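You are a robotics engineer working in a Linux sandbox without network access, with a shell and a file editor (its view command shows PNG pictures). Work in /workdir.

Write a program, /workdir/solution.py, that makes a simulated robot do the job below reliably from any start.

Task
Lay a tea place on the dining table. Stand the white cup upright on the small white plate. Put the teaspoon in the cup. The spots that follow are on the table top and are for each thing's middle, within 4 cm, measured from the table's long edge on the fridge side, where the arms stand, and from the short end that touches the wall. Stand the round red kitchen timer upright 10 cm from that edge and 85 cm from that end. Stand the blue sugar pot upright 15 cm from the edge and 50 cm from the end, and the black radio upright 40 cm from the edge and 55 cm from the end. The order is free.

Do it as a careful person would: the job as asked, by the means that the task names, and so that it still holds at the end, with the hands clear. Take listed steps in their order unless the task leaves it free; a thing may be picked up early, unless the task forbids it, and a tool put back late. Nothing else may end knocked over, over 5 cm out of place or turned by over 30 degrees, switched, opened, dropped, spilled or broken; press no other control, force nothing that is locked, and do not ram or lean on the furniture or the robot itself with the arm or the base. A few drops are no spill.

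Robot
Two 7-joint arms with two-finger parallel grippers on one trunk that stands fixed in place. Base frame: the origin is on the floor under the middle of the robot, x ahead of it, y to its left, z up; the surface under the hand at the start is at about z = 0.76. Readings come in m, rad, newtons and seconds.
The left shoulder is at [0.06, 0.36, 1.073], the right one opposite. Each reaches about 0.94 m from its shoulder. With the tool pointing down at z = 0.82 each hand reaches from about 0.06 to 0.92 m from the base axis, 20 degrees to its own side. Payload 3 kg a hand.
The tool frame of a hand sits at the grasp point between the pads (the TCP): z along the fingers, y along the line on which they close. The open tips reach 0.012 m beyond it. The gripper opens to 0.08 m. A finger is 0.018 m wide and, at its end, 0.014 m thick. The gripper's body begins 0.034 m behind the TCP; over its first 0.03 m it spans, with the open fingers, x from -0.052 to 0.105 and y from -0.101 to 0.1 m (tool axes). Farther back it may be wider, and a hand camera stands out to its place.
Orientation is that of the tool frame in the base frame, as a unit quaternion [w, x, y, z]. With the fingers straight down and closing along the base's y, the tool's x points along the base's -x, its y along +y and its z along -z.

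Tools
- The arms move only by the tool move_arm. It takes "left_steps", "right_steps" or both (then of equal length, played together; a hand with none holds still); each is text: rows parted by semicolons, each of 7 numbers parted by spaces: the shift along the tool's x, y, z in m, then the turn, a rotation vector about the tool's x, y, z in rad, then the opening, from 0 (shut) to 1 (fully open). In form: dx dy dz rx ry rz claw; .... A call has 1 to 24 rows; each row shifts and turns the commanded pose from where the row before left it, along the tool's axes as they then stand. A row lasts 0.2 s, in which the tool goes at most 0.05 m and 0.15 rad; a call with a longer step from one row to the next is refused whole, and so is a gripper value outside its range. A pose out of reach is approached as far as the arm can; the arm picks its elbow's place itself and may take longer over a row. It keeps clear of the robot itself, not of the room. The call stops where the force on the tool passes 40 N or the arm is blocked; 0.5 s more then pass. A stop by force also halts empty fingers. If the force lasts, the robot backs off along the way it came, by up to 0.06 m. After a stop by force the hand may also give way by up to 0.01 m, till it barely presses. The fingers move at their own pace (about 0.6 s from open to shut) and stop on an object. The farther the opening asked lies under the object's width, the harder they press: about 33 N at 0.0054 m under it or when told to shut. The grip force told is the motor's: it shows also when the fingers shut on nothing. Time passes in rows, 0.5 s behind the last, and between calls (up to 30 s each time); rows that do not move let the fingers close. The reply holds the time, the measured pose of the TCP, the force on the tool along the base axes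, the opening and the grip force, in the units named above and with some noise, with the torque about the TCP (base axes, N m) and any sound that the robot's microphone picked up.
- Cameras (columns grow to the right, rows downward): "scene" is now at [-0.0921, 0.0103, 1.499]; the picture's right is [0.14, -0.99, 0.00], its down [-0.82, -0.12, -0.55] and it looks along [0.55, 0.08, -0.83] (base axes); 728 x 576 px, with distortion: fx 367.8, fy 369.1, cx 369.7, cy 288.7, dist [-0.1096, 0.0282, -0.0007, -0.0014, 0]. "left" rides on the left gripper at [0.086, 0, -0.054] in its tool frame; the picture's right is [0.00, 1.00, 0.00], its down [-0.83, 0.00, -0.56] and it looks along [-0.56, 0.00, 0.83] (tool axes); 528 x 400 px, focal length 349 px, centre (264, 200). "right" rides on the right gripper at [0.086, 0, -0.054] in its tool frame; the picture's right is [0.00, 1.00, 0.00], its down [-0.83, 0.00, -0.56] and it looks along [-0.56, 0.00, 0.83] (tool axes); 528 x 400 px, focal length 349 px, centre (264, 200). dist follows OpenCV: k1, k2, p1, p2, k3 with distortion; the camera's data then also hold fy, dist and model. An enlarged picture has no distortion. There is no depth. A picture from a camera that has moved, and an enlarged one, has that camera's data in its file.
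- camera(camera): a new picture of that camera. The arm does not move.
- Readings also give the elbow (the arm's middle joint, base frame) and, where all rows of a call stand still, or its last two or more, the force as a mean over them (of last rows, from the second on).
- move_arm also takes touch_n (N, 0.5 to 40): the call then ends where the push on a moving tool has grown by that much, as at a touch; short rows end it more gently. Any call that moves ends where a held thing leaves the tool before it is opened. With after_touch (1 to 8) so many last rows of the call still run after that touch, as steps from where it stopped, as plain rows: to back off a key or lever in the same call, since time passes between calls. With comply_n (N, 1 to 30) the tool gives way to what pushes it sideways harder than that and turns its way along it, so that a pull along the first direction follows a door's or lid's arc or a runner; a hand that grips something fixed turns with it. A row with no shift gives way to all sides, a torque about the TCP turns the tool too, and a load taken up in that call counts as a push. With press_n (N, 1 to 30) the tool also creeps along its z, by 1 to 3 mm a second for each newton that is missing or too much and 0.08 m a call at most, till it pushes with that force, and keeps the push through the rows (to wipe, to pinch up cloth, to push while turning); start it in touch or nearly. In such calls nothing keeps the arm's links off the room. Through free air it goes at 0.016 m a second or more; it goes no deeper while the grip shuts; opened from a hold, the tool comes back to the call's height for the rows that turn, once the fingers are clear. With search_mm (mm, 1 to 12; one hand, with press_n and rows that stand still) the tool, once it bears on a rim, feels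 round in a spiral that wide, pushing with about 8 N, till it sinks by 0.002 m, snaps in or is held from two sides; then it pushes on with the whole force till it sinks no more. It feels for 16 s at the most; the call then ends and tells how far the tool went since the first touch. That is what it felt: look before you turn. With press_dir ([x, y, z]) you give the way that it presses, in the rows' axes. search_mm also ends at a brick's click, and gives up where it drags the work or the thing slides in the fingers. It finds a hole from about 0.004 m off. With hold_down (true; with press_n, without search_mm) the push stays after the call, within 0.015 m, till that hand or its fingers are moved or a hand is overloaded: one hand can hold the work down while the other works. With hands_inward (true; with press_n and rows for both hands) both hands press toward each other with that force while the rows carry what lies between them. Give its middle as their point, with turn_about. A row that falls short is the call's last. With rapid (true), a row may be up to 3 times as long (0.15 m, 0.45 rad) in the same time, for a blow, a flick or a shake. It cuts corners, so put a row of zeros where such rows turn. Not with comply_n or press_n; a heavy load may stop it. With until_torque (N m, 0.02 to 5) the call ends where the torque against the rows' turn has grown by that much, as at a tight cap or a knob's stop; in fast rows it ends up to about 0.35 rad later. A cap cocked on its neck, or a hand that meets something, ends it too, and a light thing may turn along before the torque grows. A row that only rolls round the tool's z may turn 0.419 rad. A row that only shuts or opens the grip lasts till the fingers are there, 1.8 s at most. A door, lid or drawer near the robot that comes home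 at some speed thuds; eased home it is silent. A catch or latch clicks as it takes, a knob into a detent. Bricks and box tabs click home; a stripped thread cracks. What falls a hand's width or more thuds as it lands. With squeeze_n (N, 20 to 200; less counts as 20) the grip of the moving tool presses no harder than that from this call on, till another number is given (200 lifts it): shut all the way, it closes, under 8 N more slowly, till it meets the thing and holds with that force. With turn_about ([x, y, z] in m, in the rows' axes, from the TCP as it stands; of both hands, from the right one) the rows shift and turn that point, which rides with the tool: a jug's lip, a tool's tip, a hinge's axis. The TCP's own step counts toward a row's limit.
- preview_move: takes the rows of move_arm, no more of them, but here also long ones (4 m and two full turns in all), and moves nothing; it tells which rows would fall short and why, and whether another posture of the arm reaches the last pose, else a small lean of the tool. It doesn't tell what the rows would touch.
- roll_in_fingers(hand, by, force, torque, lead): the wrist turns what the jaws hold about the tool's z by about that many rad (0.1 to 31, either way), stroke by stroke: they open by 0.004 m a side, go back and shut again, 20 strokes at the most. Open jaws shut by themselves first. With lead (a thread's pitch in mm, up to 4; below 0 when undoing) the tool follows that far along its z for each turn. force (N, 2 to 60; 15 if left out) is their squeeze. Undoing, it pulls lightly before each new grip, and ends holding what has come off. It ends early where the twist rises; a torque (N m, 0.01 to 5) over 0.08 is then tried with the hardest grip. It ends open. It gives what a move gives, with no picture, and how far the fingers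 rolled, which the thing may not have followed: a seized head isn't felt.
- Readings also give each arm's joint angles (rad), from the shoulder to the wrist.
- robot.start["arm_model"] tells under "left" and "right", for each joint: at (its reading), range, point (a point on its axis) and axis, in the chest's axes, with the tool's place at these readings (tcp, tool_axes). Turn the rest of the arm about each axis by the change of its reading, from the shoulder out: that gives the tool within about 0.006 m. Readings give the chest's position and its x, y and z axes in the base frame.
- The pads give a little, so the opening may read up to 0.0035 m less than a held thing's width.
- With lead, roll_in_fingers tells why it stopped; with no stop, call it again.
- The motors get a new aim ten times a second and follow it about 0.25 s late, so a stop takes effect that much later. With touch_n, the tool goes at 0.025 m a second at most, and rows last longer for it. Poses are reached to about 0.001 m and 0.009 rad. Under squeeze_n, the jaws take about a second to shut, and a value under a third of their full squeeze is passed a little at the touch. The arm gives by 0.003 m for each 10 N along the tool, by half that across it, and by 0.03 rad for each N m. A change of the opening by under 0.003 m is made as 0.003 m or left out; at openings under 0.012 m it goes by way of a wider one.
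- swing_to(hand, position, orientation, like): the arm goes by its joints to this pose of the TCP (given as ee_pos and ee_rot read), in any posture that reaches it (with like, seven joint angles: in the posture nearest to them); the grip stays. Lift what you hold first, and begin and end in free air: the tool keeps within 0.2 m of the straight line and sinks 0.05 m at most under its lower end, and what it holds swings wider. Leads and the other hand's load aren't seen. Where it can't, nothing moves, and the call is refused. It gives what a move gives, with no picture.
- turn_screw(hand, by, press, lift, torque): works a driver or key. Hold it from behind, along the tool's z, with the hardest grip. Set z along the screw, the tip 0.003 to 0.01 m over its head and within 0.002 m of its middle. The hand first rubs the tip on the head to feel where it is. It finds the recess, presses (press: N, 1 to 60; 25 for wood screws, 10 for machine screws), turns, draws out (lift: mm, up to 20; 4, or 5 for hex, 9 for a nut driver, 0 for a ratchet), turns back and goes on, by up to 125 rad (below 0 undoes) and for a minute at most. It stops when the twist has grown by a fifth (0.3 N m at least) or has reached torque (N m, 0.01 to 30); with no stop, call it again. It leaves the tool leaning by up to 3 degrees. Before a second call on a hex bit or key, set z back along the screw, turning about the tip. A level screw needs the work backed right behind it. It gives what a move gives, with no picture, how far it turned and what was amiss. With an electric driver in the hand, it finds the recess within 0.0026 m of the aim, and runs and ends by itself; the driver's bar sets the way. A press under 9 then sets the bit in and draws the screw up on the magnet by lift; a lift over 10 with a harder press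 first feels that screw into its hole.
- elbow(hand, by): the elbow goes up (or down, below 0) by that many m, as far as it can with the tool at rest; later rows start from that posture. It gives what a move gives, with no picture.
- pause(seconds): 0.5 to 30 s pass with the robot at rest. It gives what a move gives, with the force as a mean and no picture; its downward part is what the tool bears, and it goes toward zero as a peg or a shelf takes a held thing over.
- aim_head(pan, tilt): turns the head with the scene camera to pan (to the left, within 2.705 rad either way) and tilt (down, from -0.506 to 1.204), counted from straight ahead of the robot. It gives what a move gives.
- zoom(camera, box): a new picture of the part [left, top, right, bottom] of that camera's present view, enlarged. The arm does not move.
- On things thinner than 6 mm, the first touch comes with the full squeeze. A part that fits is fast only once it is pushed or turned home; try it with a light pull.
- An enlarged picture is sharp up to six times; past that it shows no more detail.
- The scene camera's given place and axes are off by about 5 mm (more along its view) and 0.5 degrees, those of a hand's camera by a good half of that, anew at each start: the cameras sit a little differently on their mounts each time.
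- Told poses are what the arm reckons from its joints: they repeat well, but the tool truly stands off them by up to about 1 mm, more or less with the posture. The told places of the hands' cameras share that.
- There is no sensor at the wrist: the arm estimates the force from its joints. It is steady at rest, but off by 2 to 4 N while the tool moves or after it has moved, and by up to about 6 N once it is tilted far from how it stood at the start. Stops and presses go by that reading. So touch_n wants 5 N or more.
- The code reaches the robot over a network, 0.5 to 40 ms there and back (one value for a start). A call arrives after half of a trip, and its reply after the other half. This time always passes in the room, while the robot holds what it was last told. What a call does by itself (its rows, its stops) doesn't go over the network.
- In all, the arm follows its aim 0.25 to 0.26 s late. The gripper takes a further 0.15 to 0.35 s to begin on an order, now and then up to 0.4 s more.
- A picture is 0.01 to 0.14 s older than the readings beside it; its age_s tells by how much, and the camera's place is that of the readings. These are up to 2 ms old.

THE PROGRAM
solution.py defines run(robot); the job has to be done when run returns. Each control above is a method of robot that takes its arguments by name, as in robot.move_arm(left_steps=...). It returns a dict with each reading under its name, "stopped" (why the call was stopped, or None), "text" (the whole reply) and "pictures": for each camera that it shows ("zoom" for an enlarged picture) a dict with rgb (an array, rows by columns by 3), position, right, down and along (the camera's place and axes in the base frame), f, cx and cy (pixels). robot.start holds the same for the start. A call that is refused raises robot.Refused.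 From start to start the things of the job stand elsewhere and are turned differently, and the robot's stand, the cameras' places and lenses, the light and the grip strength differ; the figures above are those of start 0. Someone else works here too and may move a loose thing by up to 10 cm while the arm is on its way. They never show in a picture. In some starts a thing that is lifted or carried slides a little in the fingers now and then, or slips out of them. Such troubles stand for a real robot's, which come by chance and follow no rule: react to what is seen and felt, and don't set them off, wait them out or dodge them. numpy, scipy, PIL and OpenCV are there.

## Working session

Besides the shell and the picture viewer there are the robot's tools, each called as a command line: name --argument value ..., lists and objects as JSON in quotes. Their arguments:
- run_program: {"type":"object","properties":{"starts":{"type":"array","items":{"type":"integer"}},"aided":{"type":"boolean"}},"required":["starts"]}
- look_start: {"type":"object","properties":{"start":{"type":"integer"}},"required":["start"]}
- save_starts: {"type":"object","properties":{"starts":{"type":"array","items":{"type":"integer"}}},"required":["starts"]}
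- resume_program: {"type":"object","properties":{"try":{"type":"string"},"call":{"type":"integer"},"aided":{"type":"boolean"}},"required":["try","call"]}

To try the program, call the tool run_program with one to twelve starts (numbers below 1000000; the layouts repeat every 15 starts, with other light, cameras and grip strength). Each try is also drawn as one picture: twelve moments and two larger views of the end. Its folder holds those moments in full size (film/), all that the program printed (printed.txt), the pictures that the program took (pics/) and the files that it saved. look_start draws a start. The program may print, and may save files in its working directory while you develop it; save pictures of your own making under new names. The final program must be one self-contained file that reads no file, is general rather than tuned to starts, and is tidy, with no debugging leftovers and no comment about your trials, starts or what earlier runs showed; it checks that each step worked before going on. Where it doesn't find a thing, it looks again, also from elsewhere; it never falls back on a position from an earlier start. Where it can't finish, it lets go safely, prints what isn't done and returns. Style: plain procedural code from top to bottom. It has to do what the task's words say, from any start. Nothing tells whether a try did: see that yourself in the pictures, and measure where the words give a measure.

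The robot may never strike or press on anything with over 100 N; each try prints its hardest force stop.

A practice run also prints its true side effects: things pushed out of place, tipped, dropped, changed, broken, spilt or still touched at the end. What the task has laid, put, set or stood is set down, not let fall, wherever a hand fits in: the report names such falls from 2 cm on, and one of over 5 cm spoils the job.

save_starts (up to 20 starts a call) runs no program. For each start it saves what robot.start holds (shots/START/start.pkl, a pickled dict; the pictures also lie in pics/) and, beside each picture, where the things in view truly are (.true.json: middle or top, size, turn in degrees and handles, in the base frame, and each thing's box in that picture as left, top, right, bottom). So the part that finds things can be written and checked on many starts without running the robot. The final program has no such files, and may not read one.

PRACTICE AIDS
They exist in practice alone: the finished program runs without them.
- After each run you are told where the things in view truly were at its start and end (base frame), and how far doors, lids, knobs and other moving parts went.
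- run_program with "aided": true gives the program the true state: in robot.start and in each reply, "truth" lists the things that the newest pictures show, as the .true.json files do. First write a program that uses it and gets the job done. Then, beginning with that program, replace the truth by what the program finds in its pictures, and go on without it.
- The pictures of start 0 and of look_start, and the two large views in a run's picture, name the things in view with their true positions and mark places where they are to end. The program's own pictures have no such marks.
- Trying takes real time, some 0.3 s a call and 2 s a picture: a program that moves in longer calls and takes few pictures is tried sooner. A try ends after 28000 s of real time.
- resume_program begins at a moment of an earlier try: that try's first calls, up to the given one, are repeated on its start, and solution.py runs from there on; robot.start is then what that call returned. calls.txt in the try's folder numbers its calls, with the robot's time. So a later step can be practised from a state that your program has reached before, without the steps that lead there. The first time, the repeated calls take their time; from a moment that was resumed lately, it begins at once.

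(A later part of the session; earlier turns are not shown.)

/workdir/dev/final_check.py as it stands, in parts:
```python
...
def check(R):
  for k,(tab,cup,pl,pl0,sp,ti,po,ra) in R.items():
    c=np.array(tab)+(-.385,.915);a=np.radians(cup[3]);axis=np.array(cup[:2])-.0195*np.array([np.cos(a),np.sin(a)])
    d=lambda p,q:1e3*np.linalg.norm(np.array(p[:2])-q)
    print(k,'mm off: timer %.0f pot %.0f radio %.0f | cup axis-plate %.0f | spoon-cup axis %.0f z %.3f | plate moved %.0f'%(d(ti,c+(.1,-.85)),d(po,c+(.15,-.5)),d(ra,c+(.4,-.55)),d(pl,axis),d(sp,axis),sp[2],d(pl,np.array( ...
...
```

View /workdir/runs/031_start155/film.png

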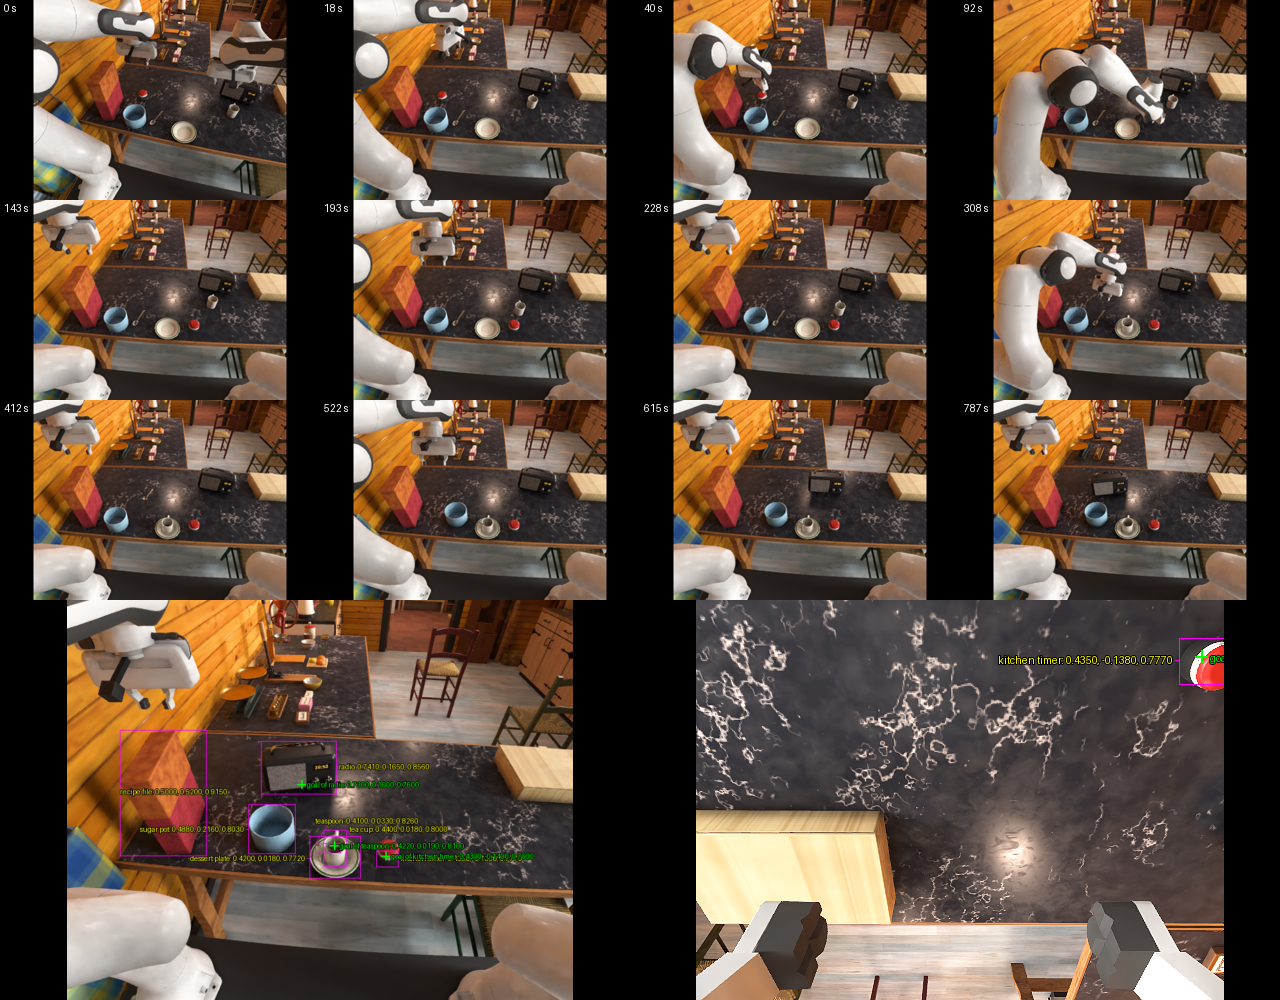

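run_program --starts '[160,161,162,163,164,165]'

```text
start 160: the program ran to its end; ended at 288 s after 163 calls; force stops 0; side effects: none; picture: runs/032_start160/film.png
truly, at the start (base frame, m): tea cup middle [0.46, -0.176, 0.795], turned -39.0 degrees; dessert plate middle [0.457, 0.0, 0.772], turned -79.0 degrees; teaspoon middle [0.644, 0.374, 0.764], turned -153.0 degrees; kitchen timer middle [0.488, 0.154, 0.777], turned -164.0 degrees; sugar pot middle [0.439, 0.331, 0.803], turned 94.0 degrees; radio middle [0.681, -0.285, 0.856], turned -81.0 degrees; radio volume knob middle [0.639, -0.345, 0.816], turned to 0.0 degrees (shut 0.0, open 270.0); recipe file middle [0.5, 0.52, 0.915], turned 98.0 degrees; dial middle [0.488, 0.154, 0.808], turned to 0.0 degrees (shut 0.0, open 355.0); radio tuning knob middle [0.646, -0.391, 0.816], turned to 0.0 degrees (shut 0.0, open 270.0)
truly, at the end (base frame, m): tea cup middle [0.472, -0.012, 0.799], turned -40.0 degrees; dessert plate middle [0.458, 0.0, 0.772], turned -79.0 degrees; teaspoon middle [0.446, 0.013, 0.825], turned -49.0 degrees; kitchen timer middle [0.436, -0.14, 0.777], turned -105.0 degrees; dining table top [0.715, -0.205, 0.76], turned 90.0 degrees; sugar pot middle [0.487, 0.208, 0.803], turned 91.0 degrees; radio middle [0.739, 0.163, 0.856], turned -51.0 degrees; recipe file middle [0.5, 0.52, 0.915], turned 98.0 degrees
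truly, parts that move: radio volume knob turns from 0 (shut) to 270 (open) degrees: 0 at the start, 0 to 0 on the way, 0 at the end; dial turns from 0 (shut) to 355 (open) degrees: 0 at the start, 0 to 0.1 on the way, 0 at the end; radio tuning knob turns from 0 (shut) to 270 (open) degrees: 0 at the start, 0 to 0 on the way, 0 at the end
The tea place is laid.

start 161: the program ran to its end; ended at 324 s after 182 calls; force stops 0; side effects: none; picture: runs/032_start161/film.png
truly, at the start (base frame, m): tea cup middle [0.506, -0.279, 0.795], turned 151.0 degrees; dessert plate middle [0.544, -0.04, 0.772], turned -101.0 degrees; teaspoon middle [0.398, 0.085, 0.764], turned -101.0 degrees; kitchen timer middle [0.58, 0.359, 0.777], turned 65.0 degrees; dining table top [0.715, -0.255, 0.76], turned 90.0 degrees; sugar pot middle [0.431, 0.28, 0.803], turned 110.0 degrees; radio middle [0.892, -0.248, 0.856], turned 178.0 degrees; recipe file middle [0.5, 0.47, 0.915], turned 98.0 degrees; dial middle [0.58, 0.359, 0.808], turned to 0.0 degrees (shut 0.0, open 355.0); radio tuning knob middle [0.795, -0.193, 0.816], turned to 0.0 degrees (shut 0.0, open 270.0); radio volume knob middle [0.841, -0.195, 0.816], turned to 0.0 degrees (shut 0.0, open 270.0)
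truly, at the end (base frame, m): tea cup middle [0.53, -0.028, 0.8], turned 144.0 degrees; dessert plate middle [0.544, -0.04, 0.772], turned -102.0 degrees; teaspoon middle [0.529, -0.046, 0.826], turned 20.0 degrees; kitchen timer middle [0.436, -0.191, 0.777], turned -70.0 degrees; dining table top [0.715, -0.255, 0.76], turned 90.0 degrees; sugar pot middle [0.485, 0.16, 0.803], turned 106.0 degrees; radio middle [0.735, 0.109, 0.856], turned -152.0 degrees; recipe file middle [0.5, 0.47, 0.915], turned 98.0 degrees
truly, parts that move: dial turns from 0 (shut) to 355 (open) degrees: 0 at the start, 0 to 0.1 on the way, 0.1 at the end; radio tuning knob turns from 0 (shut) to 270 (open) degrees: 0 at the start, 0 to 0 on the way, 0 at the end; radio volume knob turns from 0 (shut) to 270 (open) degrees: 0 at the start, 0 to 0 on the way, 0 at the end
The tea place is laid.

start 162: the program ran to its end; ended at 278 s after 161 calls; force stops 0; side effects: none; picture: runs/032_start162/film.png
truly, at the start (base frame, m): tea cup middle [0.34, -0.247, 0.795], turned -121.0 degrees; dessert plate middle [0.408, 0.013, 0.772], turned 99.0 degrees; teaspoon middle [0.51, 0.189, 0.764], turned 90.0 degrees; kitchen timer middle [0.559, 0.342, 0.777], turned -97.0 degrees; dining table top [0.665, -0.205, 0.76], turned 90.0 degrees; sugar pot middle [0.377, 0.234, 0.803], turned -114.0 degrees; radio middle [0.787, -0.169, 0.856], turned 96.0 degrees; dial middle [0.559, 0.342, 0.808], turned to 0.0 degrees (shut 0.0, open 355.0); recipe file middle [0.45, 0.52, 0.915], turned 98.0 degrees
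truly, at the end (base frame, m): tea cup middle [0.398, -0.003, 0.799], turned -121.0 degrees; dessert plate middle [0.408, 0.013, 0.772], turned 100.0 degrees; teaspoon middle [0.395, 0.001, 0.826], turned 42.0 degrees; kitchen timer middle [0.385, -0.141, 0.777], turned -96.0 degrees; dining table top [0.665, -0.205, 0.76], turned 90.0 degrees; sugar pot middle [0.436, 0.208, 0.803], turned -123.0 degrees; radio middle [0.685, 0.153, 0.856], turned 127.0 degrees; recipe file middle [0.45, 0.52, 0.915], turned 98.0 degrees
truly, parts that move: dial turns from 0 (shut) to 355 (open) degrees: 0 at the start, 0 to 0 on the way, 0 at the end
The tea place is laid.

start 163: the program ran to its end; ended at 284 s after 162 calls; force stops 0; side effects: none; picture: runs/032_start163/film.png
truly, at the start (base frame, m): tea cup middle [0.424, -0.391, 0.795], turned -11.0 degrees; dessert plate middle [0.598, -0.078, 0.772], turned 111.0 degrees; teaspoon middle [0.613, 0.11, 0.764], turned -179.0 degrees; kitchen timer middle [0.576, 0.285, 0.777], turned 108.0 degrees; dining table top [0.715, -0.255, 0.76], turned 90.0 degrees; sugar pot middle [0.436, 0.294, 0.803], turned 104.0 degrees; radio middle [0.841, -0.273, 0.856], turned 53.0 degrees; dial middle [0.576, 0.285, 0.808], turned to 0.0 degrees (shut 0.0, open 355.0); recipe file middle [0.5, 0.47, 0.915], turned 98.0 degrees
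truly, at the end (base frame, m): tea cup middle [0.616, -0.082, 0.799], turned -12.0 degrees; dessert plate middle [0.599, -0.078, 0.772], turned 111.0 degrees; teaspoon middle [0.61, -0.091, 0.826], turned 135.0 degrees; kitchen timer middle [0.438, -0.194, 0.777], turned 108.0 degrees; dining table top [0.715, -0.255, 0.76], turned 90.0 degrees; sugar pot middle [0.483, 0.157, 0.803], turned 117.0 degrees; radio middle [0.734, 0.106, 0.856], turned 113.0 degrees; recipe file middle [0.5, 0.47, 0.915], turned 98.0 degrees
truly, parts that move: dial turns from 0 (shut) to 355 (open) degrees: 0 at the start, 0 to 0 on the way, 0 at the end
The tea place is laid.

start 164: the program ran to its end; ended at 280 s after 161 calls; force stops 0; side effects: none; picture: runs/032_start164/film.png
truly, at the start (base frame, m): tea cup middle [0.77, 0.05, 0.795], turned 60.0 degrees; dessert plate middle [0.537, 0.046, 0.772], turned 175.0 degrees; teaspoon middle [0.447, 0.322, 0.764], turned 100.0 degrees; kitchen timer middle [0.786, 0.374, 0.777], turned 152.0 degrees; sugar pot middle [0.609, 0.427, 0.803], turned 97.0 degrees; radio middle [0.812, -0.116, 0.856], turned -7.0 degrees; recipe file middle [0.55, 0.57, 0.915], turned 98.0 degrees; dial middle [0.786, 0.374, 0.808], turned to 0.0 degrees (shut 0.0, open 355.0)
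truly, at the end (base frame, m): tea cup middle [0.547, 0.063, 0.8], turned 56.0 degrees; dessert plate middle [0.537, 0.046, 0.772], turned 175.0 degrees; teaspoon middle [0.55, 0.035, 0.826], turned 145.0 degrees; kitchen timer middle [0.484, -0.09, 0.777], turned 152.0 degrees; dining table top [0.765, -0.155, 0.76], turned 90.0 degrees; sugar pot middle [0.536, 0.261, 0.803], turned 98.0 degrees; radio middle [0.784, 0.217, 0.856], turned 23.0 degrees; recipe file middle [0.55, 0.57, 0.915], turned 98.0 degrees
truly, parts that move: dial turns from 0 (shut) to 355 (open) degrees: 0 at the start, 0 to 0.1 on the way, 0.1 at the end; radio volume knob turns from 0 (shut) to 270 (open) degrees: 0 at the start, 0 to 0 on the way, 0 at the end; radio tuning knob turns from 0 (shut) to 270 (open) degrees: 0 at the start, 0 to 0 on the way, 0 at the end
The tea place is laid.

start 165: the program ran to its end; ended at 278 s after 160 calls; force stops 0; side effects: none; picture: runs/032_start165/film.png
truly, at the start (base frame, m): tea cup middle [0.451, -0.373, 0.795], turned 161.0 degrees; dessert plate middle [0.638, -0.139, 0.772], turned 91.0 degrees; teaspoon middle [0.56, 0.189, 0.764], turned 90.0 degrees; kitchen timer middle [0.661, 0.421, 0.777], turned 178.0 degrees; dining table top [0.715, -0.205, 0.76], turned 90.0 degrees; sugar pot middle [0.43, 0.25, 0.803], turned -169.0 degrees; radio middle [0.84, -0.289, 0.856], turned 121.0 degrees; dial middle [0.661, 0.421, 0.808], turned to 0.0 degrees (shut 0.0, open 355.0); recipe file middle [0.5, 0.52, 0.915], turned 98.0 degrees
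truly, at the end (base frame, m): tea cup middle [0.621, -0.134, 0.8], turned 160.0 degrees; dessert plate middle [0.638, -0.139, 0.772], turned 91.0 degrees; teaspoon middle [0.65, -0.153, 0.826], turned 132.0 degrees; kitchen timer middle [0.434, -0.14, 0.777], turned 147.0 degrees; dining table top [0.715, -0.205, 0.76], turned 90.0 degrees; sugar pot middle [0.488, 0.209, 0.803], turned -168.0 degrees; radio middle [0.736, 0.155, 0.856], turned 136.0 degrees; recipe file middle [0.5, 0.52, 0.915], turned 98.0 degrees
truly, parts that move: dial turns from 0 (shut) to 355 (open) degrees: 0 at the start, 0 to 0 on the way, 0 at the end; radio tuning knob turns from 0 (shut) to 270 (open) degrees: 0 at the start, 0 to 0 on the way, 0 at the end
The tea place is laid.
```

```bash
cd /workdir && for d in runs/031_start* runs/032_start*; do [ -f $d/solution.py ] && { cmp -s solution.py $d/solution.py && echo -n "ok " || echo -n "DIFF($d) "; }; done; echo
python3 - <<'E'
import sys;sys.path.insert(0,'dev')
from final_check import check
check({
160:((.715,-.205),(.472,-.012,.799,-40),(.458,0),(.457,0),(.446,.013,.825),(.436,-.14),(.487,.208),(.739,.163)),
161:((.715,-.255),(.53,-.028,.8,144),(.544,-.04),(.544,-.04),(.529,-.046,.826),(.436,-.191),(.485,.16),(.735,.109)),
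162:((.665,-.205),(.398,-.003,.799,-121),(.408,.013),(.408,.013),(.395,.001,.826),(.385,-.141),(.436,.208),(.685,.153)),
163:((.715,-.255),(.616,-.082,.799,-12),(.599,-.078),(.598,-.078),(.61,-.091,.826),(.438,-.194),(.483,.157),(.734,.106)),
164:((.765,-.155),(.547,.063,.8,56),(.537,.046),(.537,.046),(.55,.035,.826),(.484,-.09),(.536,.261),(.784,.217)),
165:((.715,-.205),(.621,-.134,.8,160),(.638,-.139),(.638,-.139),(.65,-.153,.826),(.434,-.14),(.488,.209),(.736,.155)),
})
import glob,os,cv2,numpy as np
tiles=[]
for d in sorted(glob.glob('runs/03[12]_start*')):
    fs=sorted(glob.glob(d+'/film/*'))
    if not fs: continue
    if not tiles: print([os.path.basename(f) for f in fs])
    im=cv2.imread(d+'/film.png')[400:600,993:1247]
    big=[cv2.imread(f) for f in fs];big=[b for b in big if b is not None and b.shape[:2]==(576,728)]
    im=big[-1][130:430,160:560] if big else cv2.resize(im,(400,300))
    im=im.copy();cv2.putText(im,d[-3:],(6,24),0,0.8,(255,255,255),2);tiles.append(im)
print(len(tiles))
while len(tiles)%4: tiles.append(np.zeros_like(tiles[0]))
cv2.imwrite('dev/final_ends.png',np.vstack([np.hstack(tiles[i:i+4]) for i in range(0,len(tiles),4)]))
E
grep -H "" runs/03[12]_start*/printed.txt | sed 's#runs/03._start##;s#/printed.txt##' | grep -v "is laid"; grep -l "is laid" runs/03[12]_start*/printed.txt | wc -l
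```

```text
ok ok ok ok ok ok ok ok ok ok ok ok ok ok ok ok ok ok 
160 mm off: timer 6 pot 7 radio 9 | cup axis-plate 1 | spoon-cup axis 17 z 0.825 | plate moved 1
161 mm off: timer 6 pot 5 radio 5 | cup axis-plate 2 | spoon-cup axis 18 z 0.826 | plate moved 0
162 mm off: timer 5 pot 6 radio 9 | cup axis-plate 1 | spoon-cup axis 18 z 0.826 | plate moved 0
163 mm off: timer 9 pot 4 radio 6 | cup axis-plate 2 | spoon-cup axis 18 z 0.826 | plate moved 1
164 mm off: timer 4 pot 6 radio 8 | cup axis-plate 1 | spoon-cup axis 18 z 0.826 | plate moved 0
165 mm off: timer 4 pot 8 radio 8 | cup axis-plate 2 | spoon-cup axis 16 z 0.826 | plate moved 0
['00_0s.png', '01_12s.png', '02_32s.png', '03_58s.png', '04_79s.png', '05_110s.png', '06_138s.png', '07_191s.png', '08_236s.png', '09_278s.png', '10_364s.png', '11_426s.png']
15
148:Things are not as planned at the cup; looking again.
152:Things are not as planned at the timer; looking again.
154:The timer has slid in the fingers or has no clear way; putting it back.
154:Things are not as planned at the timer; looking again.
154:The spoon has slipped out of the fingers.
155:The cup has slipped out of the fingers.
155:The spoon has slipped out of the fingers.
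155:The radio has slipped out of the fingers.
156:Things are not as planned at the timer; looking again.
157:Things are not as planned at the timer; looking again.
158:The timer has slipped out of the fingers.
158:The radio has slipped out of the fingers.
15
```

View /workdir/dev/final_ends.png

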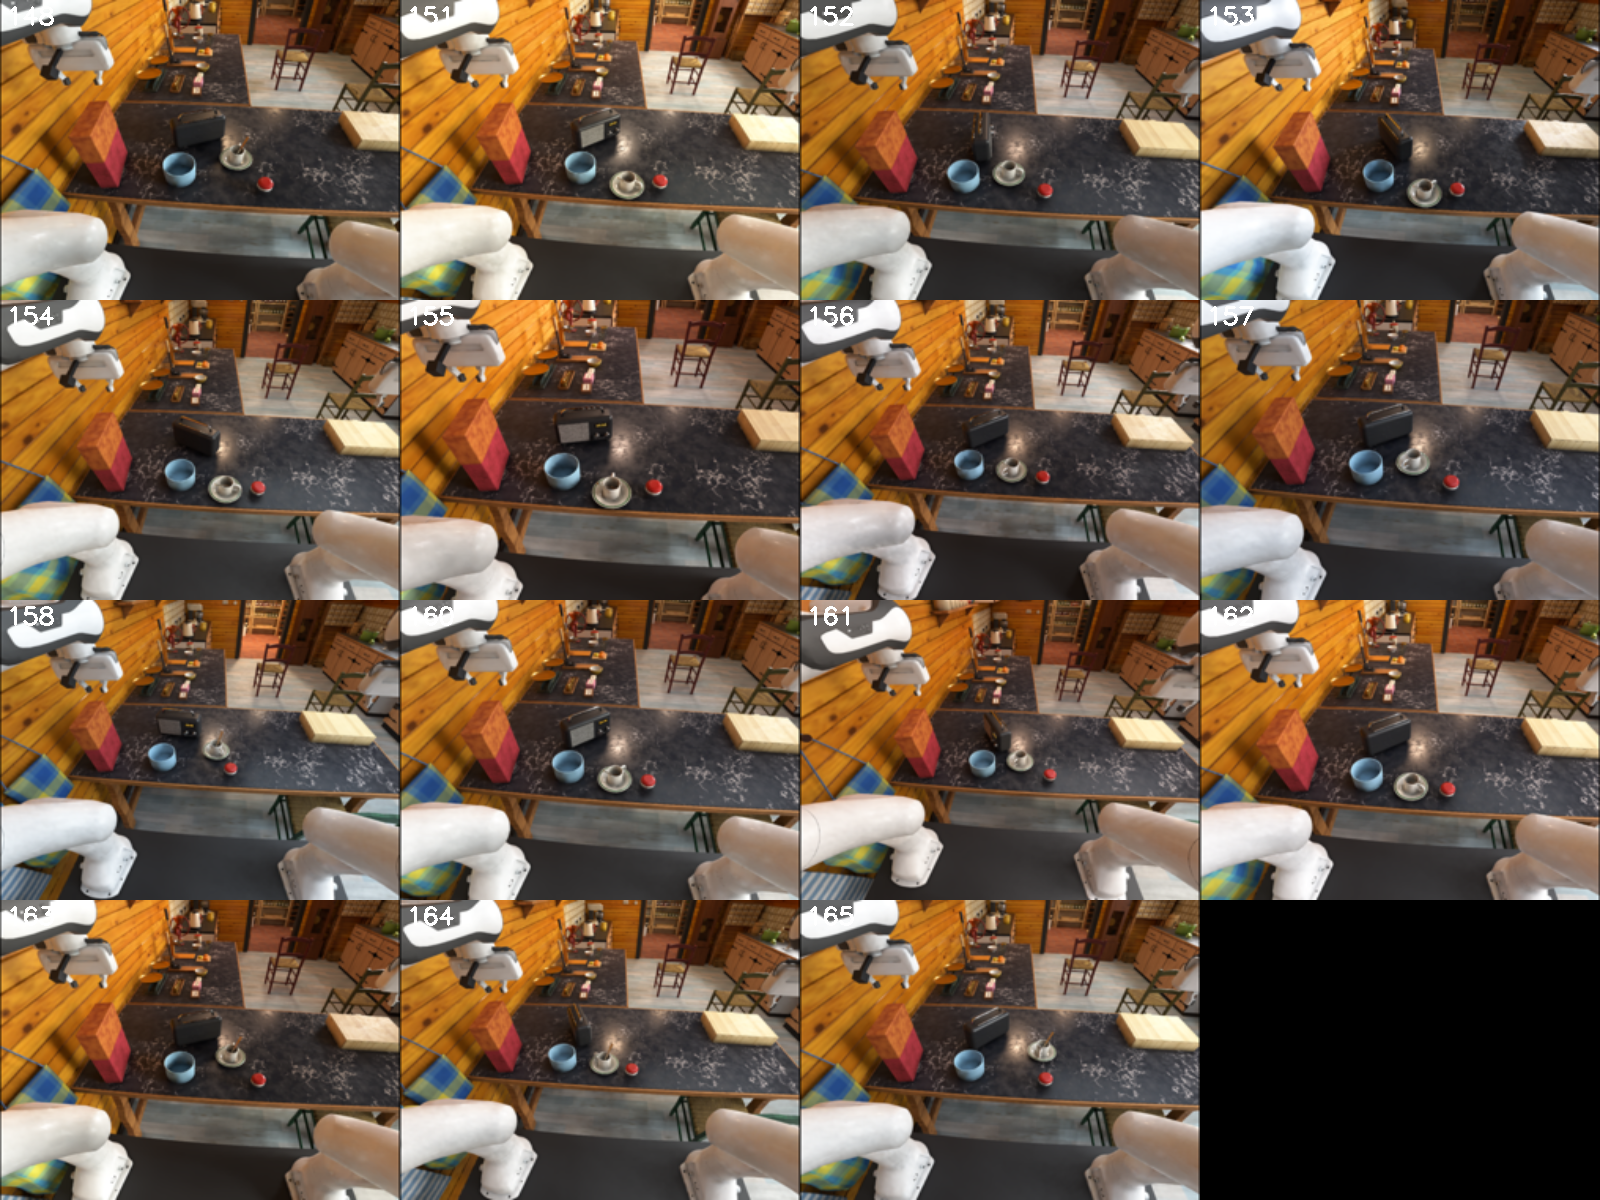

